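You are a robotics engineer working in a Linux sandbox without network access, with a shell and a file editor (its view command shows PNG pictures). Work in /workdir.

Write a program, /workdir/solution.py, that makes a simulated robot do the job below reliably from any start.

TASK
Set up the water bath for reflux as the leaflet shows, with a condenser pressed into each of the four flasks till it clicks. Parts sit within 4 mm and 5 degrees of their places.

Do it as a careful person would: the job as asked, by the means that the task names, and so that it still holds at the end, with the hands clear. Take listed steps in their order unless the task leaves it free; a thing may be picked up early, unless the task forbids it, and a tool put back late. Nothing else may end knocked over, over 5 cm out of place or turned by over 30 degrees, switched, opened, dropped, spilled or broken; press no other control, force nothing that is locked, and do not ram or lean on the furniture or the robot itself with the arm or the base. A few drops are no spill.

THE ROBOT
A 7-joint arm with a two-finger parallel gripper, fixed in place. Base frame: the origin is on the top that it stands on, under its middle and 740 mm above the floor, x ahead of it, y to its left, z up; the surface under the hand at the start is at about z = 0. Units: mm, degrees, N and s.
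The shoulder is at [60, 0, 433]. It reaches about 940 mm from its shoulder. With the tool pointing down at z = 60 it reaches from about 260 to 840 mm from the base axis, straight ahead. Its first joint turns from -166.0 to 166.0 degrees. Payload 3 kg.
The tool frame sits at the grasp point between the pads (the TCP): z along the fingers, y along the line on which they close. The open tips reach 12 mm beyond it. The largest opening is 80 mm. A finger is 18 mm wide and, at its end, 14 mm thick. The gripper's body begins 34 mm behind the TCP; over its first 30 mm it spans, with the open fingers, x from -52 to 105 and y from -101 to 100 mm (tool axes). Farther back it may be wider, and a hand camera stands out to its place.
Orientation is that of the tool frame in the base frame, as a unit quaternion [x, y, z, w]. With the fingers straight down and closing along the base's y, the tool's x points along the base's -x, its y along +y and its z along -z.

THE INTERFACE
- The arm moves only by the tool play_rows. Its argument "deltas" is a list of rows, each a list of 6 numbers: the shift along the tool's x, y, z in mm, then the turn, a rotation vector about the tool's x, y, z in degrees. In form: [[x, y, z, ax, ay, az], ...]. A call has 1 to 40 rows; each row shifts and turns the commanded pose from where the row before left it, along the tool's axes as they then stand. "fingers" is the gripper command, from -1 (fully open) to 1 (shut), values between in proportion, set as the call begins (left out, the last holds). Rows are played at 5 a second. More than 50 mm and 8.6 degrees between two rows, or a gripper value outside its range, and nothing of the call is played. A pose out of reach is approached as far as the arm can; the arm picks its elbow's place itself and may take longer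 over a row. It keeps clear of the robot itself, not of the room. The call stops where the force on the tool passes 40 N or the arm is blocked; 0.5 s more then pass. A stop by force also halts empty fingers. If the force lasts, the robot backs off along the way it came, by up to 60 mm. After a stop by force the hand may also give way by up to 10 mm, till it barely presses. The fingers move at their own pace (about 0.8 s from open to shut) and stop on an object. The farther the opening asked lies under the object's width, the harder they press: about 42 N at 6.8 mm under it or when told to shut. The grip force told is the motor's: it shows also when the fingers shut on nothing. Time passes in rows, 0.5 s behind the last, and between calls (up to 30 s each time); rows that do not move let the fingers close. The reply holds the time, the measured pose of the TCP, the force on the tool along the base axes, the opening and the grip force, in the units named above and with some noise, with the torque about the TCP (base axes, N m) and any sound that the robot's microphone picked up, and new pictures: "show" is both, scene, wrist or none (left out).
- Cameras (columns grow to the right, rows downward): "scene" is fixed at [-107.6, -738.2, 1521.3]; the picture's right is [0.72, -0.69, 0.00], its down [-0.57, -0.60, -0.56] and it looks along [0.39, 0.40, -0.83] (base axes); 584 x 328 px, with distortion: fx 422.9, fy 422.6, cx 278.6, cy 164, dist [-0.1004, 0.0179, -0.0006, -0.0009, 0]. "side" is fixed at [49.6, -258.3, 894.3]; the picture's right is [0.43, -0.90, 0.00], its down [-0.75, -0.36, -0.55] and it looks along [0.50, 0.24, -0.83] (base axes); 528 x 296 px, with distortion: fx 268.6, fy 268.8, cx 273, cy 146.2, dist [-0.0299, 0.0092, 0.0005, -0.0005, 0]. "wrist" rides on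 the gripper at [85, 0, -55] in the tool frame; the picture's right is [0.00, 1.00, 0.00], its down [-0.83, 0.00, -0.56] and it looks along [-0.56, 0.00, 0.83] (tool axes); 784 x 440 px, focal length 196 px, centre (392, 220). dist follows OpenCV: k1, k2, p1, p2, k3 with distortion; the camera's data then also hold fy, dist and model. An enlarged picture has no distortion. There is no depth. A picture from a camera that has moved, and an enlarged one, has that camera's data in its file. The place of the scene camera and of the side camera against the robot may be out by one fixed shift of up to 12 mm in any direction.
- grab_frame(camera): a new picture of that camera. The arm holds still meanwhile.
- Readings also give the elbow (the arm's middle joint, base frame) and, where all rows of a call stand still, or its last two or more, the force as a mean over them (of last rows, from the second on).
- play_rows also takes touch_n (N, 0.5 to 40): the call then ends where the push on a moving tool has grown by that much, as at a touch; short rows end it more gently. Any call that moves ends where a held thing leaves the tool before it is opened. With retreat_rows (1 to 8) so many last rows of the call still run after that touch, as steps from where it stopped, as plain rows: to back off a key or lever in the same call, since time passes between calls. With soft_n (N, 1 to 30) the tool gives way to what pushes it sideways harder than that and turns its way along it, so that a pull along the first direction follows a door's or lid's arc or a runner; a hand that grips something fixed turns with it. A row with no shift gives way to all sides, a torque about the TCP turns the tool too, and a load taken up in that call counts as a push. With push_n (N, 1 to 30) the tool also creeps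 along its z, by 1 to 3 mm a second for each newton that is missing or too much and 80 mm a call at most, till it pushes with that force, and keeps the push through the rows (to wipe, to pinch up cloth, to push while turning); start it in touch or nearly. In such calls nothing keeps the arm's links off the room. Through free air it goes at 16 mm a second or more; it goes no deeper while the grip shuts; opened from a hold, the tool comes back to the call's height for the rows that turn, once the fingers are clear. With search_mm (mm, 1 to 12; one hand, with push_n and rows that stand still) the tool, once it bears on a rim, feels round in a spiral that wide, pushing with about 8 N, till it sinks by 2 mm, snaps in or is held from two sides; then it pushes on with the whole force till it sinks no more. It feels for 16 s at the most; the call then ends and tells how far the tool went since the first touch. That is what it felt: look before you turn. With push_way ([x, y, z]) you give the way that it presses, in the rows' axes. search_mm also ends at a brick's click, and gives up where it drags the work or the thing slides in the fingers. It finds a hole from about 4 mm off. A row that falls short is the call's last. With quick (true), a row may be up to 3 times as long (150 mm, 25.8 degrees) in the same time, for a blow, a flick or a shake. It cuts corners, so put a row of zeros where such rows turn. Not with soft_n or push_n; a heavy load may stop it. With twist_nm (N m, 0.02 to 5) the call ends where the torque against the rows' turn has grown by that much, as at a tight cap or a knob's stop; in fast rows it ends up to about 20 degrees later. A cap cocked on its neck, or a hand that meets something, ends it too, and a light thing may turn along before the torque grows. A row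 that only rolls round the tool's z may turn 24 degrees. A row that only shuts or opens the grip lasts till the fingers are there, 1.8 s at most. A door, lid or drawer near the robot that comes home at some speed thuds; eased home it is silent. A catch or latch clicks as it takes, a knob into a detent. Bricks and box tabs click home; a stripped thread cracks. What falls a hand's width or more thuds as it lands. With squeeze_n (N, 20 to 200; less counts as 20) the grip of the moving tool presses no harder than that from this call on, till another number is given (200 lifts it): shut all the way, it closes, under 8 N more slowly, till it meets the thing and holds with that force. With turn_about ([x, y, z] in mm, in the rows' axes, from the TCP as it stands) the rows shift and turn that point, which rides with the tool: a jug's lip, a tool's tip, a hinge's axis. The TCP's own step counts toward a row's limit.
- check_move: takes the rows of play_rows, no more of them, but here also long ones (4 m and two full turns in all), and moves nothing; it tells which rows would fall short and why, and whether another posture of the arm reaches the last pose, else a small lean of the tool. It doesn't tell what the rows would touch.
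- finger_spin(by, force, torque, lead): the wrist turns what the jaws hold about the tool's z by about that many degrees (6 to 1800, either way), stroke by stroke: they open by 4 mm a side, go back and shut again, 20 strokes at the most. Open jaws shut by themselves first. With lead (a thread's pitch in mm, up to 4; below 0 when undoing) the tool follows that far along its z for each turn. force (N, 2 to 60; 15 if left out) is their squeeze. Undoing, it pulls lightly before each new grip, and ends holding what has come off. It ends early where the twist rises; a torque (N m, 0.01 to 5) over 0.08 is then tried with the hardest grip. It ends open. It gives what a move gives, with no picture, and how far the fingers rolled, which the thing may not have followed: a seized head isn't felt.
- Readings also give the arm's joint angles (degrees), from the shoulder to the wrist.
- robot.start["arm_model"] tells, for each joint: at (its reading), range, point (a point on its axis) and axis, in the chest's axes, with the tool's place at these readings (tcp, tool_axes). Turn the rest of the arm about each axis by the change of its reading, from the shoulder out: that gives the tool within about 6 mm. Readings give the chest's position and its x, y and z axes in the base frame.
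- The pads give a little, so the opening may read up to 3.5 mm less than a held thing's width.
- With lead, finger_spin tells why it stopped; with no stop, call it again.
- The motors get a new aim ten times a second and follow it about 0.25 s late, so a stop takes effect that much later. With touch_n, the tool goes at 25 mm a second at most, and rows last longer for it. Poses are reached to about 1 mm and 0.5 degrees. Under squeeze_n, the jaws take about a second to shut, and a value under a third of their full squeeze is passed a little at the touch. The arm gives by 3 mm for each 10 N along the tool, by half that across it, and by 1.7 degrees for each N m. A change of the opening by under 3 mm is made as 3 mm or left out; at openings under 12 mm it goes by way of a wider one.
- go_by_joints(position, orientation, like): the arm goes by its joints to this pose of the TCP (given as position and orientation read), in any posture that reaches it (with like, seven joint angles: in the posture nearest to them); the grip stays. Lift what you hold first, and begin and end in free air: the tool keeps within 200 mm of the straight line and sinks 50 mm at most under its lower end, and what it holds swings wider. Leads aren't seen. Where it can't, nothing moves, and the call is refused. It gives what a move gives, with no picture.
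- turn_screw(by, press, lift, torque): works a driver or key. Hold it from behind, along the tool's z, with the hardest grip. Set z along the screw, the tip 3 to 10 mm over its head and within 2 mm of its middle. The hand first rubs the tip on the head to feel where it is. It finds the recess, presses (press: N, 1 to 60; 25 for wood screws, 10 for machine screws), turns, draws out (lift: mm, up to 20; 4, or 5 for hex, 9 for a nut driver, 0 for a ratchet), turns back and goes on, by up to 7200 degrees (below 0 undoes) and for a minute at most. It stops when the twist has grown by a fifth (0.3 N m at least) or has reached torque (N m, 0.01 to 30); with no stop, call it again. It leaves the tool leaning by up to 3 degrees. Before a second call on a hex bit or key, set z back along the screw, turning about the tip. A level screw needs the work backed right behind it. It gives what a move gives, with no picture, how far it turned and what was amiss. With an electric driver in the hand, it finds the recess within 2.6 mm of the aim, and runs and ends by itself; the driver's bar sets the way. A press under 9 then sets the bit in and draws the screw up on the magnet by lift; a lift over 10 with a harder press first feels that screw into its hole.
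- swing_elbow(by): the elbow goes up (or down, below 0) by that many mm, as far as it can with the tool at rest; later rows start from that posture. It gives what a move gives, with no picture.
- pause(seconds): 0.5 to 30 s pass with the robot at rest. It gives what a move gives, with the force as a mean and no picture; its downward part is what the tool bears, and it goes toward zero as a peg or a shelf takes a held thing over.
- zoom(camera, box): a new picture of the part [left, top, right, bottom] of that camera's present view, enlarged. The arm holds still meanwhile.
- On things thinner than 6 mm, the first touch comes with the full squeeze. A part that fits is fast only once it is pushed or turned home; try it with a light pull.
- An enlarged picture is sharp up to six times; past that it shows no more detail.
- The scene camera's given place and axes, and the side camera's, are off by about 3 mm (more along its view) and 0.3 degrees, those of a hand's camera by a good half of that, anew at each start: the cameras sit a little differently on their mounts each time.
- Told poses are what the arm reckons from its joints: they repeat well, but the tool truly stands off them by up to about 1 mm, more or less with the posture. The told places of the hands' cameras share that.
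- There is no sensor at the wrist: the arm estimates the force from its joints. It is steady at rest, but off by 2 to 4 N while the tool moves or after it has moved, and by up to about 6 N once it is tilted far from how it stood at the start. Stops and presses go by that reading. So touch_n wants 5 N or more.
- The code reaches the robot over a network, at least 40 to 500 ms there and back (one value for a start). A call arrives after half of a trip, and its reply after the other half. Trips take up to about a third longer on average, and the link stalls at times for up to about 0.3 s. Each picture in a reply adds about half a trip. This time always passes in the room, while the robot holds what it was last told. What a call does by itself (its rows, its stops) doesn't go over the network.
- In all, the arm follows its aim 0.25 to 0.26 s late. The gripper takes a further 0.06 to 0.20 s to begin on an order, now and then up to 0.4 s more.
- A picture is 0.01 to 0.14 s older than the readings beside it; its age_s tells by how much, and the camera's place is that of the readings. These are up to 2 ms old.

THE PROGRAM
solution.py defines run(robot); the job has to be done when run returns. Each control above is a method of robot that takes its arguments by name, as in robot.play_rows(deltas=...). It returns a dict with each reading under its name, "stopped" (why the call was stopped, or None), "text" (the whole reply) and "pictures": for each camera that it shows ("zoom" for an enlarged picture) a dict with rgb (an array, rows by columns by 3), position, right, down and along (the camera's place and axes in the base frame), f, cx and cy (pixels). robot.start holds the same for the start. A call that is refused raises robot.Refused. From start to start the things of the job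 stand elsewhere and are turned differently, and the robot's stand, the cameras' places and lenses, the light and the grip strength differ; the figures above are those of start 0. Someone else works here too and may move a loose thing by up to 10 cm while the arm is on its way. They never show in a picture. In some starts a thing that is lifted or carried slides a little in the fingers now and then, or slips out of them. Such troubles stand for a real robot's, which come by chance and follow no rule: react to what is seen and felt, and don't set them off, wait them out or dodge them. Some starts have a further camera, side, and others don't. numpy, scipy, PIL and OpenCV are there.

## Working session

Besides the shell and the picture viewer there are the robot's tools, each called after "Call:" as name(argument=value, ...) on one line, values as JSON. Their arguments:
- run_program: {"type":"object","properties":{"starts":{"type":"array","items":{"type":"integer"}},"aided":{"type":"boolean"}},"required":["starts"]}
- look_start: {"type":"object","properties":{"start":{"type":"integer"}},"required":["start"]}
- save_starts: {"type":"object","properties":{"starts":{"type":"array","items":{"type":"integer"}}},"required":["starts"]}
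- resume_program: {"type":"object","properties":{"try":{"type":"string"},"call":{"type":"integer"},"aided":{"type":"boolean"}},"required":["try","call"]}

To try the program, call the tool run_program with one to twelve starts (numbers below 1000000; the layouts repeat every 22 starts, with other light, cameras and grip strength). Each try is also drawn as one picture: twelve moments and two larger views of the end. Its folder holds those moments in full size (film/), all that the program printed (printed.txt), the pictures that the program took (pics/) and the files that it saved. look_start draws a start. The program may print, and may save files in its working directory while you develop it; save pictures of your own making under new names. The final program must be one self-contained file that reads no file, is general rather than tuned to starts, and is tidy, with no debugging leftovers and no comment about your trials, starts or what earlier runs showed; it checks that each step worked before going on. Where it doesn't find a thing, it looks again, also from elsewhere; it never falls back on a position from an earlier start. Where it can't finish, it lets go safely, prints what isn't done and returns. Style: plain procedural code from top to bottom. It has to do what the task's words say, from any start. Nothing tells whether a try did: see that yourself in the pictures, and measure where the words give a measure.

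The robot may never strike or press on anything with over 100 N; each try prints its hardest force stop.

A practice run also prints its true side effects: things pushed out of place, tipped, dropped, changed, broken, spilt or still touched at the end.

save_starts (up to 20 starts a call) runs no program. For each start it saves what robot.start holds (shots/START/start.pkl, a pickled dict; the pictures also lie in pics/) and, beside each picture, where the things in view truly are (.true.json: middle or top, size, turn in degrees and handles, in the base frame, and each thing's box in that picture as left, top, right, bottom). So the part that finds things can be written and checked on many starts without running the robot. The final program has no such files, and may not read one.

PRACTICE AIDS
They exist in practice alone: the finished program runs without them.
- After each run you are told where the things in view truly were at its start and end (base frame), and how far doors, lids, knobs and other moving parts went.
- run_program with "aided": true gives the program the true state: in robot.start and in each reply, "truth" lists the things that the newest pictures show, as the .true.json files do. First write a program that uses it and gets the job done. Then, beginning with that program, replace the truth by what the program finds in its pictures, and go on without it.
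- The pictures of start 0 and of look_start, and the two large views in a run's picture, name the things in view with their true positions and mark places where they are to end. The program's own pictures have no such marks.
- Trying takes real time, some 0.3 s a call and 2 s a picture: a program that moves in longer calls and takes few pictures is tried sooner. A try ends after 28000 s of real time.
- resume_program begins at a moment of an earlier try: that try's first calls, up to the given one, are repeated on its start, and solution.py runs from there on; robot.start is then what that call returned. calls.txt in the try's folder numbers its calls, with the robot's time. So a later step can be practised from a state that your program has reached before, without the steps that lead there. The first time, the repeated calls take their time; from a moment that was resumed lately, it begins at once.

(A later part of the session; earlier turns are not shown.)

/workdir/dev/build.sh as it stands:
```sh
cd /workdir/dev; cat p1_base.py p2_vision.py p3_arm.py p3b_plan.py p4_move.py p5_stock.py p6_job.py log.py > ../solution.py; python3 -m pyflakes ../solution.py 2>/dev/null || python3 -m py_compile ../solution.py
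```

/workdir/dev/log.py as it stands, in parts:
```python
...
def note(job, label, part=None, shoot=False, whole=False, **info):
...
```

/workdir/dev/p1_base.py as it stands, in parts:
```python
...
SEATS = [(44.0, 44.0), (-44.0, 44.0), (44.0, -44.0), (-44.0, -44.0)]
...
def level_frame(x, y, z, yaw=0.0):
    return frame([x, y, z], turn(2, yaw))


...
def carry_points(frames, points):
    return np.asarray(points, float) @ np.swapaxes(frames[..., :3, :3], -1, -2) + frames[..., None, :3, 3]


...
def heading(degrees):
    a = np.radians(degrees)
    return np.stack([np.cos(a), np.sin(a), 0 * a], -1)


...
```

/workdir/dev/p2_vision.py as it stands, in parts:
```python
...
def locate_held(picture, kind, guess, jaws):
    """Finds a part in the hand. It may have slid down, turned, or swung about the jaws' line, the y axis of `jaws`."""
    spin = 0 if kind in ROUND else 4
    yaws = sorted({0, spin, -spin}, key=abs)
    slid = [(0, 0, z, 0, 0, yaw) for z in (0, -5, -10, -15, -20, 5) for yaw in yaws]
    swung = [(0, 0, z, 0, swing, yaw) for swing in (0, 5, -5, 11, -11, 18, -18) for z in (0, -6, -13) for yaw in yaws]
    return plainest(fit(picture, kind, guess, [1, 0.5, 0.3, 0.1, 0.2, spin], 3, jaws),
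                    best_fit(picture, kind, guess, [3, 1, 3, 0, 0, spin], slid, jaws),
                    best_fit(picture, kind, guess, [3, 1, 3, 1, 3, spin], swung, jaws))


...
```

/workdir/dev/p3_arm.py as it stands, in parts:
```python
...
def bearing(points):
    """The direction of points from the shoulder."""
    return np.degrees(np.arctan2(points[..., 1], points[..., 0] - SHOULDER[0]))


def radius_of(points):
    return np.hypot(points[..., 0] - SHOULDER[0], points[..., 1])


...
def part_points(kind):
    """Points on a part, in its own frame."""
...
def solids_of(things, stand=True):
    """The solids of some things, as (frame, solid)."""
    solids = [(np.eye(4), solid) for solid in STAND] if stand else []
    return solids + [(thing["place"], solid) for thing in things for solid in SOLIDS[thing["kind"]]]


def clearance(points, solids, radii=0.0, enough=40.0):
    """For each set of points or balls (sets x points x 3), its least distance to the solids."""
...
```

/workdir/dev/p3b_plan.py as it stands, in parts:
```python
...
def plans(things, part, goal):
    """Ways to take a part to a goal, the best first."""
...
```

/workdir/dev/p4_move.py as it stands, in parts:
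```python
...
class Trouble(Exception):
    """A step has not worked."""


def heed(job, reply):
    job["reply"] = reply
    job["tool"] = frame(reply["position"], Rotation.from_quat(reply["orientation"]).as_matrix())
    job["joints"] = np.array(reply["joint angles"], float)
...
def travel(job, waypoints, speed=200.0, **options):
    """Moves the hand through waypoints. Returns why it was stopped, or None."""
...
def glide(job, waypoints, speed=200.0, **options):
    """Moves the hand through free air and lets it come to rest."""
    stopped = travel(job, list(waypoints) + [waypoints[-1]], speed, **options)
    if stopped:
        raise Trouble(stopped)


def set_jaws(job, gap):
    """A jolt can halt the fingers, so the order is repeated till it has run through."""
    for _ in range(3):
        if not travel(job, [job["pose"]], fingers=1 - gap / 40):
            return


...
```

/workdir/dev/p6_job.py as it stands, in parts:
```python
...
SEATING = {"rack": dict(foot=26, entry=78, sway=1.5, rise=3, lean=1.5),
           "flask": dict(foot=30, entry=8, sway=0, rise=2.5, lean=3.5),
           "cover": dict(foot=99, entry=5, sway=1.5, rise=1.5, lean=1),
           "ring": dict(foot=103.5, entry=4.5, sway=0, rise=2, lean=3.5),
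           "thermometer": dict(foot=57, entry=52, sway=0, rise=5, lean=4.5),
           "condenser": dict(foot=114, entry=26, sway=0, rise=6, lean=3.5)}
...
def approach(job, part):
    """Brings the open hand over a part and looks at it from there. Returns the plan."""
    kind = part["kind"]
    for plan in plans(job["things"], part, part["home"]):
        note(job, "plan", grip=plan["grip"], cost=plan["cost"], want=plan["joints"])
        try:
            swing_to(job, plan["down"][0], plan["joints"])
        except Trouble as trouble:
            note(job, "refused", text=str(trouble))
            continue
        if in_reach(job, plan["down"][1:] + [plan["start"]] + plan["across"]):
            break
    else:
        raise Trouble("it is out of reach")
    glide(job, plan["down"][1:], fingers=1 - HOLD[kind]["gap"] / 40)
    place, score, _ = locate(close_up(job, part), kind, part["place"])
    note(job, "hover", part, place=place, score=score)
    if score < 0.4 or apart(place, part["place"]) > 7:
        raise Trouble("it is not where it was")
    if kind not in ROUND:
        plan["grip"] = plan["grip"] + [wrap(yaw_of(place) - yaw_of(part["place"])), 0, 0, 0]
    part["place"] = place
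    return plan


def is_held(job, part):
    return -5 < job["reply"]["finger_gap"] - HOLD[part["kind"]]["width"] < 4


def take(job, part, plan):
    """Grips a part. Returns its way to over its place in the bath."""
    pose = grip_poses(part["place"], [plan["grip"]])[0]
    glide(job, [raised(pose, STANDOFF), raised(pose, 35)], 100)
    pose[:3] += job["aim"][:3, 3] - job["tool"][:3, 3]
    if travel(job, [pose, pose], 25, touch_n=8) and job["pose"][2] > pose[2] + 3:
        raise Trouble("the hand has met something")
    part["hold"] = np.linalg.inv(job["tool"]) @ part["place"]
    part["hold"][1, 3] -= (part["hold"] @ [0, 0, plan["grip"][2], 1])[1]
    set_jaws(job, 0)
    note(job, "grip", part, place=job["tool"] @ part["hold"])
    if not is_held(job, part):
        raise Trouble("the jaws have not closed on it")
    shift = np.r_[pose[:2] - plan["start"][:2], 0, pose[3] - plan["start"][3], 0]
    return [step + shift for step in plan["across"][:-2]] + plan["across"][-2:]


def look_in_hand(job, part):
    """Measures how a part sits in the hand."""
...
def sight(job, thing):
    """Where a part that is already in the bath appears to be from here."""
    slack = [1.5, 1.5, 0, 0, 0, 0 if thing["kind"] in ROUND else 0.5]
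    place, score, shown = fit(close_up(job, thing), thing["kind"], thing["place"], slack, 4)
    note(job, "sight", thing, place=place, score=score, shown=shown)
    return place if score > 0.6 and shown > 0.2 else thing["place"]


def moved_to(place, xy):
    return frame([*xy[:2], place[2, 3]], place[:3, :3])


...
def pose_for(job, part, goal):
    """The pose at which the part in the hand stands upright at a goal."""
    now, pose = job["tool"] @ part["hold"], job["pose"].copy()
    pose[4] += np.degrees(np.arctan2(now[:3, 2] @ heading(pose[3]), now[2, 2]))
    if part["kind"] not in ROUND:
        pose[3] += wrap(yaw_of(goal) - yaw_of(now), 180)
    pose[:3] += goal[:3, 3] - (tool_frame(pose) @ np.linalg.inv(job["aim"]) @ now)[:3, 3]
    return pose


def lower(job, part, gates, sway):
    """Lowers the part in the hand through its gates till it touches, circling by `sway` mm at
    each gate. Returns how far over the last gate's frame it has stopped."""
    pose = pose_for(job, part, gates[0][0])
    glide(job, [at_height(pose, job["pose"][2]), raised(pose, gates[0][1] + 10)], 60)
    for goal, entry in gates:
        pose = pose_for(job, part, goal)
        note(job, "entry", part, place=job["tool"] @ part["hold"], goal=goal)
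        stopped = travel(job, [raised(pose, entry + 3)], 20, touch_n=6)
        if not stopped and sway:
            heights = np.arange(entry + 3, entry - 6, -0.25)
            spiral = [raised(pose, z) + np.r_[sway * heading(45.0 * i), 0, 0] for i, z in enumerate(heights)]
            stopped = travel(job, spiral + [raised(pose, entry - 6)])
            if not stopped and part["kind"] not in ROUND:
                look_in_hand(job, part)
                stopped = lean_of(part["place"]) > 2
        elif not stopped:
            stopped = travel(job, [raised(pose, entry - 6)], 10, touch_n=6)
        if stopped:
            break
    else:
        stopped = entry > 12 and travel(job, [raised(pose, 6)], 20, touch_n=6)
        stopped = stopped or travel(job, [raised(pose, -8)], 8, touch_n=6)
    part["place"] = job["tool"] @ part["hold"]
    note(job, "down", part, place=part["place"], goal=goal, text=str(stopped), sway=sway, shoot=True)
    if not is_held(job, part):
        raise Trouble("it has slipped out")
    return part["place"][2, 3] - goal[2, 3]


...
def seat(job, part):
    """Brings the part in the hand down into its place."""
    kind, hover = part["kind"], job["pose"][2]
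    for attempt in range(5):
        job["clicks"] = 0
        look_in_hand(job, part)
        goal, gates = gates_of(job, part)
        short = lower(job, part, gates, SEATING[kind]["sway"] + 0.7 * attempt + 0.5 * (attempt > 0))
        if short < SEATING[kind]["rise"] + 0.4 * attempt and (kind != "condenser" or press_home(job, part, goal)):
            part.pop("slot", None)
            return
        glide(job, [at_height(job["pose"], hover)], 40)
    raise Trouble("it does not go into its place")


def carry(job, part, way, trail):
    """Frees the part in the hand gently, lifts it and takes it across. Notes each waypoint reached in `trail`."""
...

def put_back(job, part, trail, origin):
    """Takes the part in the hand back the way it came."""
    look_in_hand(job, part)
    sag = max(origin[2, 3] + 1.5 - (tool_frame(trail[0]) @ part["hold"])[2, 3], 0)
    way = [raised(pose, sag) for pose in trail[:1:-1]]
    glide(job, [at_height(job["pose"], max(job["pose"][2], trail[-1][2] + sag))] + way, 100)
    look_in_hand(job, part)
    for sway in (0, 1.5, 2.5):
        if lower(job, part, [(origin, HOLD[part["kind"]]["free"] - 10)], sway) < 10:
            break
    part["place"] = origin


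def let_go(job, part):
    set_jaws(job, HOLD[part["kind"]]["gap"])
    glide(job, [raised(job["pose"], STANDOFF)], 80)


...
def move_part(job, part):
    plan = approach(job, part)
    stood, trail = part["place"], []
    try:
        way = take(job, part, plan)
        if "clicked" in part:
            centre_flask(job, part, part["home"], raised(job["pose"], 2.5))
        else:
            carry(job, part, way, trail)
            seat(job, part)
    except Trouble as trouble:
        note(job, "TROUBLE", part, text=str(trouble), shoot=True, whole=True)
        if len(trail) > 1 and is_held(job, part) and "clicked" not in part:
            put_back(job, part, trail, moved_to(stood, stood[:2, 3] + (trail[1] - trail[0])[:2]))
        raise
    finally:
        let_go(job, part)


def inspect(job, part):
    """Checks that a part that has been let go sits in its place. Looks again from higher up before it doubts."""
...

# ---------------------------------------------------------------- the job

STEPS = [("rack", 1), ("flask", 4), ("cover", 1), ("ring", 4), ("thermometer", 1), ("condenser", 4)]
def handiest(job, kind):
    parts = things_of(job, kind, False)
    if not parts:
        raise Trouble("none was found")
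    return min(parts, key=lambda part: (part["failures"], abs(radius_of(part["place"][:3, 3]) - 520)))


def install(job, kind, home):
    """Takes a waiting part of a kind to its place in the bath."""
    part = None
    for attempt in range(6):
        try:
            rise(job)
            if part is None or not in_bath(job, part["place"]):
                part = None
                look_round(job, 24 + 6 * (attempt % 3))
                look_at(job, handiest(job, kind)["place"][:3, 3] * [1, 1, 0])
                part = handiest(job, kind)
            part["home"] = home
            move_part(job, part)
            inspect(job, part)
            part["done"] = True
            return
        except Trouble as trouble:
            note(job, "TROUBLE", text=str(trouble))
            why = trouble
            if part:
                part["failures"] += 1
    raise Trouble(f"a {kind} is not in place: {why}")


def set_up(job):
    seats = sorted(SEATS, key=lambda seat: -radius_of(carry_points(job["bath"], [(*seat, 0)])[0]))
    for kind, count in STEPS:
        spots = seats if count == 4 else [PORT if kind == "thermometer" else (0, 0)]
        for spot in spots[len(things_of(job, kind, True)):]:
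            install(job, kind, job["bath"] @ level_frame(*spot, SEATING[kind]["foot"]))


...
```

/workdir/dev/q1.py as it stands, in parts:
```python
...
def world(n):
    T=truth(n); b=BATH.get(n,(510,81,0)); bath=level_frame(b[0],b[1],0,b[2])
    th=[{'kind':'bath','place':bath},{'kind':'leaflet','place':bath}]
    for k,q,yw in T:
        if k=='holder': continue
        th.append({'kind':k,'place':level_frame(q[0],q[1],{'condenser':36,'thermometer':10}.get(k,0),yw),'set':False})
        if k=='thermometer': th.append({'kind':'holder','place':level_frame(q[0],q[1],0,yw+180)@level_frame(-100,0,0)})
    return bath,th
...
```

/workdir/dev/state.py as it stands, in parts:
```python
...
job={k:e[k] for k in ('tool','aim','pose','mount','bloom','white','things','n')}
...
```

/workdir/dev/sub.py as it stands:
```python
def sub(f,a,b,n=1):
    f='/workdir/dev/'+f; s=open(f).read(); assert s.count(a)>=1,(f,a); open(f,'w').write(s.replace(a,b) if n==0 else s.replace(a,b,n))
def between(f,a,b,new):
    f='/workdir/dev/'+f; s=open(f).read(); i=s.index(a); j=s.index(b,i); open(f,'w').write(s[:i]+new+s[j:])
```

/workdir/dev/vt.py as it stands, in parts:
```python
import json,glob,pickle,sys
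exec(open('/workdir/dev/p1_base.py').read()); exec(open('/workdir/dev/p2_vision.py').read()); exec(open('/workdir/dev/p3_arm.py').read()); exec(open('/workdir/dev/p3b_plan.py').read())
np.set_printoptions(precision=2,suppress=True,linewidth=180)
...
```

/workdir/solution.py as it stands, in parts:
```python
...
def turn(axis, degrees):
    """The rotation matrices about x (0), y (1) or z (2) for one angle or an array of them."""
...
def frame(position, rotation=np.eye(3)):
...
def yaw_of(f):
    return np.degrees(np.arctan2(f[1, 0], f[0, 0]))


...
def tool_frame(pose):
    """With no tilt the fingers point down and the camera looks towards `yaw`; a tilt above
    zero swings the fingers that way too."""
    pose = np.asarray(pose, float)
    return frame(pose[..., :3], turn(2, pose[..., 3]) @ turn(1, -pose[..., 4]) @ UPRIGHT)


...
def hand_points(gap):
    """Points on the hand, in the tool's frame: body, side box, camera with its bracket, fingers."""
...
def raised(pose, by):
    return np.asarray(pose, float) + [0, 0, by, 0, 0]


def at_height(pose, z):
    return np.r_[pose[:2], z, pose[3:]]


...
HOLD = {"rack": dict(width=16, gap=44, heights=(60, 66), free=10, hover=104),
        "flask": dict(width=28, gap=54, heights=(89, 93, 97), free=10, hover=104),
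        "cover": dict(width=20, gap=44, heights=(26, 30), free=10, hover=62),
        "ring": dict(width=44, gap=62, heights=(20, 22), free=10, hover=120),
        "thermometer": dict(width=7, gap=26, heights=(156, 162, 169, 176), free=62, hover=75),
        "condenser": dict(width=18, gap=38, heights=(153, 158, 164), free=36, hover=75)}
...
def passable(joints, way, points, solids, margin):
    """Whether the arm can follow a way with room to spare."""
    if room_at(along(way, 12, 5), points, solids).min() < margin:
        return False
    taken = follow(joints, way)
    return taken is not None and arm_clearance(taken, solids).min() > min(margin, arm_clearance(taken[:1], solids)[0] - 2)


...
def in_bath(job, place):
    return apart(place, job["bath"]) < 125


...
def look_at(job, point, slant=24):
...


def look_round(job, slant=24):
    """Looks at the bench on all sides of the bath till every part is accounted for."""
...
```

```bash
cd /workdir && awk '($1>=170 && $1<=260) || ($1>=310 && $1<=330) || ($1>=400 && $1<=470)' runs/023_start72/log.txt | grep -v "press\|stock" | cut -c1-200; echo; grep -B6 -A3 "TROUBLE [a-z]* true" runs/023_start68/log.txt runs/023_start75/log.txt -h| cut -c1-200
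```

```text
171  326s grip cover true[270, -43, 18] tilt0 err[-1.3, -0.5, -0.1] yawerr -0.4 lean 0.0 gap 19.7 F[0.0, -1.0, -0.0] lag[-0.4, -0.2, -0.6]
180  336s hand cover true[283, -128, 190] tilt0 err[-1.8, -0.0, -0.3] yawerr -0.4 lean 0.1 moved[-0.4, -0.6, 0.1] score=0.82
183  344s hand cover true[511, 79, 179] tilt0 err[-1.7, -0.9, 0.1] yawerr 0.3 lean 0.4 moved[-0.2, -0.1, 0.1] score=0.83
184  348s entry cover lean 0.1 togoal[-0.4, -0.0, 14.7] gap 19.7 F[-0.0, 0.0, -2.0] lag[-0.8, -0.1, -0.5]
187  358s hand cover true[514, 79, 121] tilt2 err[-1.5, 0.0, -0.2] yawerr -0.2 lean 2.0 moved[0.3, 0.1, 0.3] score=0.88
189  363s down cover true[513, 79, 122] tilt2 err[-1.1, -0.9, -4.7] yawerr -0.1 lean 1.9 togoal[2.1, -0.7, 0.3] gap 19.7 F[-1.0, 0.0, -3.0] lag[0.0, 0.0, 0.0] text=TOUCH sway=1.5
192  367s after cover true[511, 79, 121] tilt2 err[-0.5, 0.0, -0.1] yawerr -0.0 lean 2.1 moved[-2.0, 1.0, 3.9] togoal[0.8, 0.2, 3.9] score=0.95
194  369s after cover true[511, 79, 121] tilt2 err[-0.3, -0.3, 0.1] yawerr 0.0 lean 1.8 moved[-1.8, 0.7, 4.1] togoal[0.9, -0.1, 4.1] score=0.98
194  369s TROUBLE text=it does not sit in its place
195  372s plan grip=[175.0, 0.0, 26.0, 0.0] cost=16.73 want=[10.0, -13.0, 0.0, 139.0, 0.0, 54.0, -165.0]
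199  377s hover cover true[511, 79, 121] tilt2 err[0.5, -0.4, 0.1] yawerr 0.0 lean 1.8 moved[0.8, -0.1, 0.0] score=0.87
202  383s grip cover true[511, 79, 121] tilt2 err[0.4, -0.5, 0.1] yawerr 0.0 lean 1.8 gap 19.7 F[1.0, 1.0, 2.0] lag[0.1, -0.2, 0.1]
206  386s hand cover true[511, 78, 192] tilt2 err[0.1, -0.1, -0.2] yawerr -0.0 lean 2.0 moved[-0.1, -0.7, -0.7] score=0.9
209  389s hand cover true[511, 78, 178] tilt2 err[-0.4, -0.2, 0.0] yawerr 0.0 lean 2.1 moved[-0.0, -0.0, 0.0] score=0.96
210  392s entry cover lean 0.2 togoal[0.1, -0.1, 15.7] gap 19.7 F[0.0, -0.0, -2.0] lag[0.1, -0.2, 0.3]
213  401s hand cover true[510, 80, 117] tilt0 err[0.1, -1.1, 0.1] yawerr 0.2 lean 0.2 moved[-0.1, -0.3, 0.1] score=0.93
215  403s down cover true[510, 80, 117] tilt0 err[0.1, -1.2, -0.0] yawerr 0.2 lean 0.2 togoal[-0.2, 0.1, -0.0] gap 19.7 F[0.0, 0.0, -2.0] lag[0.0, 0.0, 0.0] text=TOUCH sway=1.5
218  406s after cover true[510, 80, 117] tilt0 err[0.4, -1.4, 0.0] yawerr 0.3 lean 0.0 moved[0.2, -0.2, 0.0] togoal[0.0, -0.2, 0.0] score=0.92
222  412s plan grip=[95.0, 0.0, 20.0, 0.0] cost=33.59 want=[-10.0, -6.0, 0.0, 130.0, 0.0, 56.0, -105.0]
226  418s hover ring true[552, -84, 12] tilt0 err[-0.1, -0.9, -0.5] lean 0.0 moved[-0.2, 0.2, 0.0] score=0.99
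229  425s grip ring true[552, -84, 12] tilt0 err[-0.3, -0.9, -0.5] lean 0.1 gap 43.0 F[1.0, -0.0, 1.0] lag[-0.0, 0.2, -0.6]
233  428s TROUBLE ring true[546, -84, 12] tilt0 err[5.9, -0.9, -0.5] gap 0.0 F[1.0, 0.0, -0.0] lag[0.0, 0.0, 0.0] text=stopped in row 4: the held thing left the tool; the commanded pose is now the mea
235  432s TROUBLE text=stopped in row 4: the held thing left the tool; the commanded pose is now the measured one
239  437s plan grip=[115.0, 0.0, 20.0, 0.0] cost=28.27 want=[-5.0, 14.0, -0.0, 104.0, 0.0, 62.0, -120.0]
243  444s hover ring true[681, -50, 12] tilt0 err[-0.3, -0.3, -0.5] lean 0.0 moved[-0.5, 0.3, 0.0] score=0.98
246  450s grip ring true[681, -50, 12] tilt0 err[-0.5, -0.3, -0.5] lean 0.0 gap 43.3 F[0.0, 1.0, 1.0] lag[-0.3, -0.5, -0.6]
250  453s TROUBLE ring true[677, -50, 12] tilt0 err[3.7, -0.3, -0.5] gap 13.9 F[2.0, -0.0, 2.0] lag[0.0, 0.0, 0.0] text=stopped in row 4: the held thing left the tool; the commanded pose is now the me
252  457s TROUBLE text=stopped in row 4: the held thing left the tool; the commanded pose is now the measured one
256  462s plan grip=[106.0, 0.0, 20.0, 0.0] cost=28.27 want=[-14.0, -24.0, 0.0, 148.0, 0.0, 56.0, -120.0]
260  469s hover ring true[448, -93, 12] tilt0 err[0.6, -0.6, -0.5] lean 0.0 moved[-0.6, 0.3, 0.0] score=0.99
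311  547s plan grip=[95.0, 0.0, 20.0, 0.0] cost=32.08 want=[-10.0, -7.0, 0.0, 131.0, 0.0, 56.0, -105.0]
315  556s hover ring true[546, -84, 12] tilt0 err[0.6, -1.1, -0.5] lean 0.0 moved[0.2, 0.9, 0.0] score=0.98
318  562s grip ring true[546, -84, 12] tilt0 err[0.5, -1.1, -0.5] lean 0.1 gap 43.0 F[0.0, 1.0, 1.0] lag[-0.0, 0.1, -0.5]
322  566s TROUBLE ring true[551, -84, 12] tilt0 err[-4.4, -1.1, -0.5] gap 9.2 F[0.0, 0.0, 0.0] lag[0.0, 0.0, 0.0] text=stopped in row 4: the held thing left the tool; the commanded pose is now the mea
324  570s TROUBLE text=stopped in row 4: the held thing left the tool; the commanded pose is now the measured one
328  575s plan grip=[115.0, 0.0, 20.0, 0.0] cost=28.27 want=[-5.0, 14.0, -0.0, 105.0, 0.0, 62.0, -120.0]
402  690s down thermometer true[511, 155, 148] tilt2 err[-0.8, 0.0, 7.9] lean 0.2 togoal[0.0, 0.7, 8.4] gap 5.5 F[-0.0, 0.0, 1.0] lag[0.0, 0.0, 0.0] text=TOUCH sway=0.0
404  692s hand thermometer true[511, 154, 195] tilt2 err[-3.7, 1.8, 7.9] lean 0.3 moved[-2.3, 1.3, -0.2] score=0.84
405  694s entry thermometer lean 0.3 togoal[-0.2, -0.7, 62.2] gap 5.5 F[0.0, 0.0, 1.0] lag[-1.0, -0.3, -0.2]
410  708s down thermometer true[512, 155, 148] tilt3 err[-0.5, 0.3, 7.6] lean 0.3 togoal[1.7, 0.4, 8.1] gap 5.5 F[1.0, 1.0, 1.0] lag[0.0, 0.0, 0.0] text=TOUCH sway=1.2
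412  711s hand thermometer true[513, 155, 195] tilt3 err[-4.0, 1.3, 8.1] lean 0.3 moved[-2.0, 0.8, -0.1] score=0.85
413  712s entry thermometer lean 0.3 togoal[0.1, -0.6, 62.2] gap 5.5 F[-1.0, 1.0, 0.0] lag[-0.5, -1.3, 0.0]
418  726s down thermometer true[513, 154, 148] tilt4 err[-2.1, 1.1, 7.4] lean 0.4 togoal[1.2, 1.0, 7.9] gap 5.5 F[-0.0, 1.0, 1.0] lag[0.0, 0.0, 0.0] text=TOUCH sway=1.9
420  728s hand thermometer true[513, 153, 195] tilt3 err[-4.2, 1.7, 7.5] lean 0.2 moved[-0.3, 0.6, -0.1] score=0.87
421  730s entry thermometer lean 0.3 togoal[1.2, -0.8, 61.7] gap 5.5 F[-0.0, 0.0, -1.0] lag[-0.5, -0.5, -0.8]
426  744s down thermometer true[512, 154, 148] tilt4 err[-1.3, 1.5, 7.3] lean 0.2 togoal[0.4, 1.0, 7.8] gap 5.5 F[-0.0, 1.0, 2.0] lag[0.0, 0.0, 0.0] text=TOUCH sway=2.6
428  746s hand thermometer true[513, 154, 196] tilt3 err[-3.9, 1.3, 6.9] lean 0.3 moved[0.3, 0.1, -0.1] score=0.86
429  748s entry thermometer lean 0.5 togoal[2.2, 0.6, 62.3] gap 5.5 F[0.0, 0.0, -1.0] lag[-1.1, -0.1, 0.1]
434  762s down thermometer true[512, 154, 148] tilt4 err[-2.0, -0.1, 7.1] lean 0.2 togoal[-0.3, -0.4, 7.6] gap 5.5 F[-0.0, 0.0, 1.0] lag[0.0, 0.0, 0.0] text=TOUCH sway=3.3
436  764s TROUBLE thermometer true[513, 153, 197] tilt4 err[-3.0, 0.9, -41.9] gap 5.5 F[1.0, 0.0, -0.0] lag[-0.3, -0.1, 0.6] text=it does not go into its place
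437  764s hand thermometer true[513, 153, 196] tilt4 err[-4.0, 1.3, 7.6] lean 0.3 moved[-0.7, 0.5, -0.1] score=0.88
439  773s hand thermometer true[781, 217, 158] tilt4 err[-3.2, 1.9, 7.1] lean 0.5 moved[0.1, 0.0, -0.1] score=0.87
440  775s entry thermometer lean 0.5 togoal[-1.0, 1.2, 62.3] gap 5.5 F[2.0, 1.0, 1.0] lag[-0.7, 1.3, 1.5]
445  782s down thermometer true[790, 211, 101] tilt5 err[-1.4, 1.2, 6.8] lean 0.5 togoal[2.3, -0.8, 7.3] gap 5.5 F[1.0, 0.0, 3.0] lag[0.0, 0.0, 0.0] text=TOUCH sway=0.0
447  785s TROUBLE text=it does not go into its place
451  790s plan grip=[-29.0, 0.0, 156.0, 0.0] cost=11.48 want=[16.0, 44.0, 0.0, 60.0, 0.0, 77.0, 45.0]
455  795s hover thermometer true[787, 213, 101] tilt0 err[0.3, -0.4, -0.5] lean 0.0 moved[-0.3, -0.4, 0.0] score=0.94
458  801s grip thermometer true[787, 213, 101] tilt0 err[0.4, -0.2, -0.4] lean 0.0 gap 6.3 F[0.0, 1.0, 1.0] lag[0.7, 0.3, 0.2]
464  812s hand thermometer true[510, 155, 223] tilt0 err[0.2, -0.6, -0.5] lean 0.5 moved[-0.6, -0.3, -0.2] score=0.9
465  814s entry thermometer lean 0.1 togoal[-0.3, 0.6, 61.8] gap 6.3 F[0.0, 1.0, 1.0] lag[-0.4, 0.2, 0.3]
470  822s down thermometer true[510, 155, 148] tilt0 err[0.7, 0.0, -0.6] lean 0.1 togoal[0.9, 0.6, -0.1] gap 6.3 F[1.0, -0.0, 0.0] lag[0.0, 0.0, 0.0] text=TOUCH sway=0.0

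309  524s after ring true[465, 36, 115] tilt0 err[0.2, -0.9, 0.0] lean 0.0 moved[-0.2, 0.6, 0.0] togoal[-0.7, 0.0, 0.0] score=0.85
313  532s stock ho1 ra0 co0 fl0 ri0
313  532s plan grip=[0.0, 19.0, 156.0, 0.0] cost=46.24 want=[18.0, 61.0, -4.0, 35.0, -2.0, 66.0, 17.0]
317  538s hover thermometer true[886, 230, 101] tilt0 err[-0.3, -1.6, -0.5] lean 0.0 moved[0.6, -0.4, 0.0] score=0.95
320  544s grip thermometer true[886, 230, 101] tilt0 err[-0.3, -1.7, -0.3] lean 0.0 gap 6.7 F[0.0, 0.0, -0.0] lag[-0.3, -0.1, -0.1]
   stop: 322 play_rows stopped in row 8: the held thing left the tool; the commanded pose is now the measured one
323  547s TROUBLE thermometer true[886, 229, 101] tilt1 err[-0.3, -0.6, -0.5] gap 0.0 F[-0.0, 1.0, 1.0] lag[0.0, 0.0, 0.0] text=stopped in row 8: the held thing left the tool; the commanded pose is no
325  550s TROUBLE text=stopped in row 8: the held thing left the tool; the commanded pose is now the measured one
329  555s stock ho1 ra0 co0 fl0 ri0
329  555s plan grip=[1.0, 19.0, 156.0, 0.0] cost=46.44 want=[18.0, 61.0, -4.0, 35.0, -2.0, 66.0, 17.0]
--
163  281s after flask true[466, 36, 85] tilt0 err[-0.1, 0.4, 0.0] lean 0.0 moved[-0.5, -0.2, 0.0] togoal[-0.4, -0.1, 0.0] score=0.92
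167  289s stock ho1 ra0 co1 fl0 ri4
167  289s plan grip=[181.0, 37.0, 30.0, 0.0] cost=69.07 want=[-11.0, -38.0, 3.0, 158.0, -4.0, 96.0, -189.0]
171  306s hover cover true[246, -46, 18] tilt0 err[-1.0, 0.2, -0.0] yawerr -0.4 lean 0.0 moved[-0.9, 0.2, 0.0] score=0.92
174  311s grip cover true[246, -46, 18] tilt0 err[-0.9, 0.3, 0.0] yawerr -0.4 lean 0.1 gap 19.5 F[1.0, 2.0, -1.0] lag[0.1, -0.0, 0.5]
   stop: 178 play_rows stopped in row 3: the held thing left the tool; the commanded pose is now the measured one
179  316s TROUBLE cover true[253, -48, 18] tilt0 err[-8.0, 2.2, -0.0] yawerr -0.4 gap 0.0 F[0.0, 2.0, -2.0] lag[0.0, 0.0, 0.0] text=stopped in row 3: the held thing left the tool; the commanded pose i
181  319s TROUBLE text=stopped in row 3: the held thing left the tool; the commanded pose is now the measured one
185  324s stock ho1 ra0 co1 fl0 ri4
185  324s plan grip=[181.0, 33.0, 30.0, 0.0] cost=64.48 want=[-32.0, -43.0, 23.0, 159.0, 4.0, 93.0, -202.0]
```

```bash
cd /workdir && cat dev/r1.py; ls runs/023_start72 | head; sed -n '228,236p' runs/023_start72/calls.txt | cut -c1-420; echo; sed -n '355,367p' runs/023_start69/calls.txt | cut -c1-420; awk '($1>=357 && $1<=364)' runs/023_start69/log.txt | cut -c1-220
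```

```text
import pickle,sys,numpy as np
L=pickle.load(open('runs/%s/log.pkl'%sys.argv[1],'rb'))
for e in L:
    if str(e['n']) in sys.argv[2:]:
        print(e['n'],e['label']); print(e['reply']['text'][:1200]); print(np.round(e['pose'],1))
calls.txt
film
film.png
log.pkl
log.txt
pics
printed.txt
solution.py
228 422.6 s play_rows
229 424.6 s play_rows
230 425.7 s play_rows
231 427.0 s play_rows
232 428.4 s play_rows
233 428.6 s grab_frame
234 430.2 s play_rows
235 431.9 s play_rows
236 434.3 s play_rows

355 688.5 s play_rows
356 690.4 s play_rows
357 690.7 s zoom
358 692.2 s play_rows
359 693.5 s play_rows
360 694.8 s play_rows
361 696.1 s play_rows
362 697.4 s play_rows
363 698.8 s play_rows
364 699.2 s grab_frame
365 701.0 s play_rows
366 702.9 s play_rows
367 704.6 s play_rows
357  690s down condenser true[554, 123, 203] tilt0 err[0.7, 0.4, 0.7] lean 0.2 togoal[0.5, 0.2, 1.7] gap 20.3 F[1.0, 2.0, 3.0] lag[0.0, 0.0, 0.0] text=TOUCH sway=0.0
358  692s press condenser lean 0.2 togoal[0.8, -0.6, 1.6] gap 20.3 F[1.0, 2.0, 5.0] lag[0.1, 0.0, 1.1] clicks=0.0 drift=[0.0, 0.0, 0.0, 0.0, 0.0]
359  694s press condenser lean 0.2 togoal[1.1, -0.6, 1.5] gap 20.3 F[1.0, 1.0, 8.0] lag[0.5, 0.0, 2.2] clicks=0.0 drift=[0.0, 0.0, -0.0, 0.0, 0.0]
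360  695s press condenser lean 0.5 togoal[1.2, -0.7, 1.5] gap 20.3 F[2.0, 2.0, 8.0] lag[0.3, -0.4, 3.4] clicks=0.0 drift=[0.0, 0.0, -0.0, 0.0, 0.0]
361  696s press condenser lean 0.2 togoal[0.9, -1.1, 1.4] gap 20.3 F[2.0, 2.0, 11.0] lag[0.5, -0.2, 4.5] clicks=0.0 drift=[-0.0, -0.0, -0.0, 0.0, -0.0]
    362 heard: snap
362  697s press condenser lean 0.1 togoal[1.0, -1.0, 0.5] gap 20.3 F[2.0, 2.0, 14.0] lag[1.1, -0.3, 4.8] clicks=1.0 drift=[0.0, 0.0, -0.0, 0.0, -0.0]
364  699s TROUBLE condenser true[568, 135, 204] tilt8 err[-13.3, -11.6, -0.3] gap 0.0 F[1.0, 3.0, 0.0] lag[0.0, 0.0, 0.0] text=stopped in row 3: the force on the tool passed its limit at 44 N (the readings are from after
```

```bash
cd /workdir && python3 dev/r1.py 023_start69 362 364 | cut -c1-300; python3 dev/r1.py 023_start72 229 233 250 | cut -c1-300; ls runs/023_start69/pics | grep -E "^(357|364)"; ls runs/023_start72/pics | grep -E "^(226|233|250)"; cat dev/mont.py
```

```text
362 press
time: 697.4
position: [555.7, 122.8, 270.7]
orientation: [1.0, -0.009, 0.002, 0.0]
contact_force: [1.8, 1.6, 13.7]
moment: [-0.26, 0.18, -0.1]
finger_gap: 20.3
gripper_force: 25.4
joint angles: [9.7, 8.0, 4.1, 135.1, -1.1, 36.8, -164.2]
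elbow: [183.1, 27.1, 735.1]
joints allow a turn about the tool's z of: [290.0, -40.0]
chest position: [-0.0, -0.1, 433.0]
chest axes: [[1.0, 0.0, 0.0002], [0.0, 1.0, 0.0], [-0.0002, 0.0, 1.0]]
heard: snap
[ 5.546e+02  1.231e+02  2.659e+02  1.789e+02 -2.000e-01]
364 TROUBLE
time: 698.8
position: [555.3, 122.3, 271.0]
orientation: [1.0, -0.01, 0.002, 0.0]
contact_force: [1.3, 2.8, 0.3]
moment: [-0.55, 0.15, -0.01]
finger_gap: 0.0
gripper_force: 19.6
joint angles: [9.7, 7.8, 4.2, 135.2, -1.0, 36.7, -164.2]
elbow: [182.0, 27.2, 735.1]
joints allow a turn about the tool's z of: [290.0, -40.0]
chest position: [0.1, -0.1, 433.0]
chest axes: [[1.0, 0.0, 0.0], [0.0, 1.0, 0.0], [0.0, 0.0, 1.0]]
stops so far: 1, the hardest at 44 N
stopped in row 3: the force on the tool passed its limit at 44 N (the readings are from after the stop); the commanded pose is now the measured one
[ 5.553e+02  1.223e+02  2.710e+02  1.789e+02 -2.000e-01]
229 grip
time: 424.6
position: [551.7, -84.7, 23.3]
orientation: [0.738, -0.674, 0.0, -0.001]
contact_force: [0.9, -0.3, 1.0]
mean force: [0.9, -0.2, 1.04]
moment: [0.16, 0.02, 0.12]
finger_gap: 43.0
gripper_force: 23.1
joint angles: [-10.5, 44.5, 0.4, 128.2, -1.8, 7.3, -103.7]
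elbow: [336.0, -51.0, 601.1]
joints allow a turn about the tool's z of: [270.0, -150.0]
chest position: [-0.2, -0.0, 433.0]
chest axes: [[1.0, 0.0, 0.0], [0.0, 1.0, 0.0], [0.0, 0.0, 1.0]]
[551.7 -84.9  23.9  95.2   0. ]
233 TROUBLE
time: 428.4
position: [551.6, -85.3, 106.8]
orientation: [0.738, -0.674, 0.001, -0.001]
contact_force: [0.6, 0.0, -0.2]
moment: [0.23, -0.4, 0.05]
finger_gap: 0.0
gripper_force: 7.6
joint angles: [-10.1, 30.5, 0.2, 134.6, -0.2, 14.7, -105.0]
elbow: [288.0, -40.0, 663.1]
joints allow a turn about the tool's z of: [270.0, -150.0]
chest position: [-0.2, -0.0, 433.0]
chest axes: [[1.0, 0.0, 0.0], [0.0, 1.0, 0.0], [0.0, 0.0, 1.0]]
stopped in row 4: the held thing left the tool; the commanded pose is now the measured one
[551.6 -85.3 106.8  95.2  -0. ]
250 TROUBLE
time: 453.3
position: [680.7, -50.3, 127.8]
orientation: [0.845, -0.535, 0.002, 0.001]
contact_force: [2.0, -0.2, 1.9]
moment: [0.16, -0.05, -0.04]
finger_gap: 13.9
gripper_force: 0.1
joint angles: [-4.3, 40.0, -0.3, 109.1, -0.1, 30.7, -119.7]
elbow: [326.0, -20.0, 622.2]
joints allow a turn about the tool's z of: [270.0, -120.0]
chest position: [-0.2, -0.0, 433.0]
chest axes: [[1.0, 0.0, 0.0001], [0.0, 1.0, 0.0], [-0.0001, 0.0, 1.0]]
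stopped in row 4: the held thing left the tool; the commanded pose is now the measured one
[ 6.807e+02 -5.030e+01  1.278e+02  1.153e+02 -3.000e-01]
250_zoom.json
250_zoom.png
import sys,cv2,glob,numpy as np
# usage: mont.py out cols width rot files...
out,cols,w,rot=sys.argv[1],int(sys.argv[2]),int(sys.argv[3]),int(sys.argv[4])
ims=[]
for f in sys.argv[5:]:
    i=cv2.imread(f)
    if rot: i=cv2.rotate(i,cv2.ROTATE_180)
    i=cv2.resize(i,(w,int(w*440/784)),interpolation=cv2.INTER_AREA if w<i.shape[1] else cv2.INTER_CUBIC)
    cv2.putText(i,f.split('/')[-1][:-4],(3,12),0,0.45,(0,255,255),1)
    ims.append(i)
while len(ims)%cols: ims.append(ims[0]*0)
cv2.imwrite(out,np.vstack([np.hstack(ims[i:i+cols]) for i in range(0,len(ims),cols)]))
```

```bash
cd /workdir && cat > /tmp/e5.py <<'EOF'
exec(open('/workdir/dev/sub.py').read())
sub('p6_job.py','''            part.pop("slot", None)
''','')
sub('p6_job.py','''    set_jaws(job, 0)
    note(job, "grip"''','''    part.pop("slot", None)
    set_jaws(job, 0)
    note(job, "grip"''')
sub('p6_job.py','entry=52, sway=0, rise=5,','entry=52, sway=0, rise=18,')
sub('p2_vision.py','for swing in (0, 5, -5, 11, -11, 18, -18) for z in (0, -6, -13) for yaw in yaws]','for swing in swings for z in (0, -6, -13) for yaw in yaws]')
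sub('p2_vision.py','''    slid = [''','''    swings = (0, 5, -5, 11, -11, 18, -18) + (() if spin else (25, -25, 32, -32))
    slid = [''')
EOF
python3 /tmp/e5.py; cat > dev/q5.py <<'EOF'
exec(open('/workdir/dev/q1.py').read())
rng=np.random.default_rng(int(sys.argv[1]))
for trial in range(int(sys.argv[2])):
    n=int(rng.integers(22)); bath,th=world(n); k=int(rng.integers(10))
    seats=sorted(SEATS,key=lambda s:-radius_of((bath@level_frame(*s,0))[:3,3]))
    seq=[('rack',(0,0,26))]+[('flask',(*s,30)) for s in seats]+[('cover',(0,0,99))]+[('ring',(*s,103.5)) for s in seats]
    for i,(kind,g) in enumerate(seq):
        c=[t for t in th if t['kind']==kind and not t['set']]
        if not c: break
        part=min(c,key=lambda t:abs(radius_of(t['place'][:3,3])-520)); goal=bath@level_frame(*g)
        if i==k:
            solids=solids_of([t for t in th if t is not part])[1:]
            for _ in range(100):
                p=part['place'].copy(); p[:3,3]+=rng.uniform(55,90)*heading(rng.uniform(0,360))
                if clearance(carry_points(p,part_points(kind))[None],solids)[0]>5 and np.linalg.norm(p[:2,3]-bath[:2,3])>120: break
            else: break
            part['place']=p; t=time.time(); plan=next(plans(th,part,goal),None)
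            print(n,k,kind,'OK' if plan else 'NONE',p[:2,3].round(),'r%.0f'%radius_of(p[:3,3]),'%.0fs'%(time.time()-t),flush=True)
            break
        part['place']=goal; part['set']=True
EOF
export OMP_NUM_THREADS=1 OPENBLAS_NUM_THREADS=1; (timeout 560 python3 dev/q5.py 1 400 > /tmp/a.txt &  timeout 560 python3 dev/q5.py 2 400 > /tmp/b.txt; wait); cat /tmp/a.txt /tmp/b.txt | awk '{c[$3" "$4]++} END{for(k in c) print k,c[k]}' | sort; grep -h NONE /tmp/a.txt /tmp/b.txt | sort -k3,3 -k1,1n
```

```text
cover NONE 2
cover OK 30
flask NONE 22
flask OK 104
rack NONE 3
rack OK 20
ring OK 144
13 5 cover NONE [ 342. -815.] r862 2s
18 5 cover NONE [165. 157.] r189 19s
0 3 flask NONE [ 947. -141.] r899 2s
0 3 flask NONE [ 952. -149.] r904 3s
0 3 flask NONE [969. -54.] r911 2s
0 4 flask NONE [955.  51.] r897 2s
2 3 flask NONE [975.  68.] r918 2s
3 4 flask NONE [983. -40.] r924 2s
5 3 flask NONE [962. -50.] r903 3s
7 3 flask NONE [ 940. -155.] r893 2s
7 4 flask NONE [952.  95.] r897 2s
8 3 flask NONE [942. 139.] r893 3s
8 4 flask NONE [951. -80.] r895 2s
8 4 flask NONE [982. -50.] r924 2s
9 3 flask NONE [994.  49.] r935 2s
9 4 flask NONE [963. -56.] r905 2s
10 4 flask NONE [ 968. -145.] r920 3s
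12 4 flask NONE [ 956. -155.] r910 3s
12 4 flask NONE [992. -96.] r937 2s
15 4 flask NONE [985.  10.] r925 2s
16 4 flask NONE [979. -43.] r920 2s
18 4 flask NONE [759. 556.] r893 3s
20 3 flask NONE [ 940. -249.] r914 3s
21 3 flask NONE [964. -35.] r905 2s
13 0 rack NONE [  71. -874.] r874 3s
17 0 rack NONE [ 503. -774.] r892 2s
18 0 rack NONE [ 58. 244.] r244 131s
```

```bash
cd /workdir && grep -c "rise=18" dev/p6_job.py && cat dev/state.py && cat > dev/q6.py <<'EOF'
exec(open('/workdir/dev/q1.py').read())
cases=[(0,947,-141),(0,969,-54),(2,975,68),(3,983,-40),(8,942,139),(8,982,-50),(9,994,49),(10,968,-145),(12,992,-96),(15,985,10),(18,759,556),(20,940,-249),(19,968,63),(1,709,672)]
for n,x,y in cases[int(sys.argv[1])::2]:
    bath,th=world(n)
    seats=sorted(SEATS,key=lambda s:-radius_of((bath@level_frame(*s,0))[:3,3]))
    for t in th:
        if t['kind']=='rack': t['place']=bath@level_frame(0,0,26)
    fl=[t for t in th if t['kind']=='flask']; f=min(fl,key=lambda t:np.hypot(*(t['place'][:2,3]-[x,y]))); f['place']=level_frame(x,y,0)
    for t,s in zip([t for t in fl if t is not f],seats): t['place']=bath@level_frame(*s,30)
    out=f'{n} r{radius_of(f["place"][:3,3]):.0f}:'
    for part in sorted([t for t in th if t['kind']=='condenser'],key=lambda t:radius_of(t['place'][:3,3])):
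        t0=time.time(); p=next(plans(th,part,f['place']@level_frame(0,0,90)),None); t0=time.time()-t0
        out+=f" NONE({t0:.0f})" if p is None else f" c{p['cost']:.0f} y{p['grip'][0]-bearing(p['start']):.0f}>{p['across'][-1][3]-bearing(p['across'][-1]):.0f} t{p['grip'][1]:.0f} h{p['grip'][2]:.0f}/{p['grip'][3]:.0f} z{p['across'][-2][2]:.0f}({t0:.0f});"
    print(out,flush=True)
EOF
export OMP_NUM_THREADS=1 OPENBLAS_NUM_THREADS=1; (timeout 560 python3 dev/q6.py 0 > /tmp/a.txt &  timeout 560 python3 dev/q6.py 1 > /tmp/b.txt; wait); cat /tmp/a.txt /tmp/b.txt
```

```text
1
exec(open('/workdir/dev/vt.py').read())
# state.py run n : embeds the job's state at log entry n into solution.py
e=[e for e in logs(sys.argv[1]) if e['n']==int(sys.argv[2])][-1]
job={k:e[k] for k in ('tool','aim','pose','mount','bloom','white','things','n')}
job['bath']=job['things'][0]['place']
lens=develop(raw(glob.glob('/workdir/runs/*_start'+sys.argv[1].split('start')[1]+'/pics/000_wrist.png')[0]),job['white']); del lens['layers'],lens['hidden']; job['lens']=lens
if len(sys.argv)>3: exec(sys.argv[3])
s=open('/workdir/solution.py').read().replace('STATE = None','STATE = %r'%pickle.dumps(job).hex()); open('/workdir/solution.py','w').write(s)
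0 r898: c34 y-69>-3 t33 h153/0 z409(5); c53 y-45>-3 t33 h164/0 z420(5); c53 y-57>-3 t33 h164/0 z400(5); c44 y87>3 t30 h153/5 z369(3);
2 r918: c49 y51>3 t41 h153/5 z409(5); c67 y94>9 t41 h164/5 z400(7); c67 y94>9 t41 h164/5 z400(7); c69 y-81>-9 t41 h164/5 z331(6);
8 r893: c39 y-70>-3 t30 h153/5 z409(5); c52 y141>3 t33 h164/0 z420(9); c50 y147>3 t30 h164/0 z400(6); c42 y111>3 t27 h153/5 z369(3);
9 r935: NONE(7) NONE(7) NONE(6) NONE(6)
12 r937: NONE(7) NONE(7) NONE(7) NONE(6)
18 r893: c34 y-51>-3 t30 h153/0 z389(5); c50 y-45>-3 t30 h164/0 z400(4); c49 y-45>-3 t30 h164/0 z400(4); c49 y-45>-3 t30 h164/0 z332(3);
19 r910: c43 y-70>-3 t37 h153/5 z409(4); c63 y70>3 t37 h158/5 z414(7); c62 y69>3 t37 h164/5 z420(7); c51 y81>3 t37 h153/5 z369(4);
0 r911: c40 y-70>-3 t37 h153/5 z409(5); c62 y51>3 t37 h164/5 z420(7); c62 y57>3 t37 h164/5 z420(7); c49 y87>3 t37 h153/5 z369(4);
3 r924: c57 y-64>-9 t46 h153/5 z409(6); c74 y76>15 t46 h164/5 z400(7); c72 y76>21 t51 h153/5 z388(6); c80 y69>15 t46 h164/5 z331(5);
8 r923: c60 y-70>-9 t46 h153/5 z389(7); c74 y70>15 t46 h164/5 z400(7); c74 y70>15 t46 h164/5 z400(7); c64 y94>9 t46 h153/5 z320(7);
10 r920: c50 y51>3 t41 h153/5 z369(5); c68 y94>3 t41 h164/5 z360(7); c69 y-88>-3 t41 h164/5 z331(7); c77 y39>3 t41 h164/5 z331(5);
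15 r925: c55 y-64>-3 t46 h153/5 z409(6); c76 y57>9 t46 h164/5 z420(7); c75 y63>21 t51 h153/5 z388(6); c75 y63>9 t46 h164/5 z360(6);
20 r915: c49 y51>3 t37 h153/5 z389(4); c66 y94>9 t41 h164/5 z400(7); c65 y93>3 t41 h164/0 z380(7); c68 y-81>-3 t37 h164/5 z331(6);
1 r934: c94 y-70>-9 t56 h164/5 z419(7); c105 y51>9 t56 h164/5 z419(7); c103 y51>9 t56 h164/5 z419(6); c96 y88>9 t56 h164/5 z379(6);
```

```bash
cd /workdir && cat > /tmp/e6.py <<'EOF'
exec(open('/workdir/dev/sub.py').read())
sub('p4_move.py','''    """A step has not worked."""
''','''    """A step has not worked."""


class OutOfReach(Trouble):
    """The hand cannot get to a part."""
''')
sub('p6_job.py','raise Trouble("it is out of reach")','raise OutOfReach("it is out of reach")')
sub('p6_job.py','''    """The pose at which the part in the hand stands upright at a goal."""
    now, pose = job["tool"] @ part["hold"], job["pose"].copy()
    pose[4] += np.degrees(np.arctan2(now[:3, 2] @ heading(pose[3]), now[2, 2]))
''','''    """The pose at which the part in the hand stands at a goal."""
    now, pose = job["tool"] @ part["hold"], job["pose"].copy()
    pose[4] += np.degrees(np.arcsin((now[:3, 2] - goal[:3, 2]) @ heading(pose[3])))
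''')
sub('p6_job.py','''def lower(job, part, gates, sway):
    """Lowers the part in the hand through its gates till it touches, circling by `sway` mm at
    each gate. Returns how far over the last gate's frame it has stopped."""''','''def lower(job, part, gates, sway, touch=True):
    """Lowers the part in the hand through its gates, circling by `sway` mm at each, and on till it
    touches if that is asked. Returns how far over the last gate's frame it has stopped."""''')
sub('p6_job.py','stopped = stopped or travel(job, [raised(pose, -8)], 8, touch_n=6)','''if touch and not stopped:
            stopped = travel(job, [raised(pose, -8)], 8, touch_n=6)''')
between('p6_job.py','def put_back(','def let_go(','''def put_back(job, part, trail, stood):
    """Takes the part in the hand back the way it came, or else sets it down where it is."""
    if len(trail) < 2 or not is_held(job, part):
        return
    origin = level_frame(*(stood[:2, 3] + (trail[1] - trail[0])[:2]), stood[2, 3], yaw_of(stood))
    try:
        look_in_hand(job, part)
        sag = max(origin[2, 3] + 1.5 - (tool_frame(trail[0]) @ part["hold"])[2, 3], 0)
        way = [raised(pose, sag) for pose in trail[:1:-1]]
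        glide(job, [at_height(job["pose"], max(job["pose"][2], trail[-1][2] + sag))] + way, 100)
        for sway in (0, 1.5, 2.5):
            look_in_hand(job, part)
            if lower(job, part, [(origin, HOLD[part["kind"]]["free"] - 10)], sway) < 10:
                break
        part["place"] = origin
    except Trouble:
        if is_held(job, part):
            travel(job, [raised(job["pose"], -(job["tool"] @ part["hold"])[2, 3])], 25, touch_n=6)


''')
sub('p6_job.py','''        if len(trail) > 1 and is_held(job, part) and "clicked" not in part:
            put_back(job, part, trail, moved_to(stood, stood[:2, 3] + (trail[1] - trail[0])[:2]))
''','''        if "clicked" not in part:
            put_back(job, part, trail, stood)
''')
sub('p6_job.py','''# ---------------------------------------------------------------- the job
''','''# ---------------------------------------------------------------- a flask that stands too far out

def free_shift(job, flask, condenser):
    """A shift along the bench, free for hand and flask, after which the flask can be taken."""
    others = [thing for thing in job["things"] if thing is not flask and thing is not condenser]
    foot, solids = flask["place"][:3, 3], solids_of(others)
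    for radius in (830, 865):
        for aside in (0, 20, -20, 40, -40, 60, -60):
            shift = (radius - radius_of(foot)) / np.cos(np.radians(aside)) * heading(bearing(foot) + aside)
            room = clearance(part_points("flask") + np.linspace(foot, foot + shift, 12)[:, None], solids[1:])
            if (room.min() > min(6, room[0] - 0.5)
                    and passable(job["joints"], [job["pose"], job["pose"] + np.r_[shift, 0, 0]], hand_points(20), solids, 6)
                    and next(plans(job["things"], dict(flask, place=frame(foot + shift)), flask["home"]), None)):
                return shift
    raise Trouble("there is no room to draw it into")


def tow(job, condenser, flask):
    """Sets the condenser in the hand into a flask's neck, short of the click, and draws the flask in."""
    hover = job["pose"]
    for sway in (0, 1.2, 1.9, 2.6):
        look_in_hand(job, condenser)
        goal = condenser["home"].copy()
        goal[:2, 3] += (sight(job, flask) - flask["place"])[:2, 3]
        if lower(job, condenser, [(goal, SEATING["condenser"]["entry"])], sway, touch=False) < 12:
            shift = free_shift(job, flask, condenser)
            end = job["pose"] + np.r_[shift, 0, 0]
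            glide(job, [end, end - np.r_[3 * shift / np.linalg.norm(shift), 0, 0]], 20)
            note(job, "towed", condenser, shoot=True, whole=True, shift=shift)
            flask["place"] = frame(flask["place"][:3, 3] + shift)
            glide(job, [raised(job["pose"], 30)], 20)
            note(job, "out", condenser, shoot=True, whole=True)
            glide(job, [at_height(job["pose"], hover[2]), hover], 80)
            return
        glide(job, [at_height(job["pose"], hover[2])], 40)
    raise Trouble("no condenser goes into its neck")


def draw_nearer(job, flask):
    """Fetches a flask with the help of a condenser, whose top the arm still reaches out there."""
    condenser, foot = handiest(job, "condenser"), flask["place"][:3, 3]
    lean = np.clip((radius_of(foot) - 925) / 2.3, 0, 9)
    mouth = frame(foot + [0, 0, 100], turn(2, bearing(foot)) @ turn(1, -lean))
    condenser["home"] = mouth @ level_frame(0, 0, -16)
    condenser["failures"] += 1
    plan = approach(job, condenser)
    stood, trail = condenser["place"], []
    try:
        carry(job, condenser, take(job, condenser, plan), trail)
        tow(job, condenser, flask)
    finally:
        put_back(job, condenser, trail, stood)
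        let_go(job, condenser)


# ---------------------------------------------------------------- the job
''')
between('p6_job.py','def install(','def set_up(','''def install(job, kind, home):
    """Takes a waiting part of a kind to its place in the bath."""
    part = why = None
    for attempt in range(7):
        try:
            rise(job)
            if kind == "flask" and isinstance(why, OutOfReach) and radius_of(part["place"][:3, 3]) > 860:
                draw_nearer(job, part)
                rise(job)
            if part is None or not in_bath(job, part["place"]):
                part = None
                look_round(job, 24 + 6 * (attempt % 3))
                look_at(job, handiest(job, kind)["place"][:3, 3] * [1, 1, 0])
                part = handiest(job, kind)
            part["home"] = home
            move_part(job, part)
            inspect(job, part)
            part["done"] = True
            return
        except Trouble as trouble:
            note(job, "TROUBLE", text=str(trouble))
            why = trouble
            if part:
                part["failures"] += 1
    raise Trouble(f"a {kind} is not in place: {why}")


''')
sub('p6_job.py','''                    and next(plans(job["things"], dict(flask, place=frame(foot + shift)), flask["home"]), None)):''','''                    and next(plans(others, dict(flask, place=frame(foot + shift)), flask["home"]), None)):''')
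EOF
python3 /tmp/e6.py; sh dev/build.sh; python3 dev/state.py 019_start63 147; grep -c "STATE = '" solution.py; sed -n '145,148p' runs/019_start63/calls.txt
```

```text
1
145 257.8 s go_by_joints
146 259.0 s pause
147 259.2 s zoom
148 263.7 s go_by_joints
```

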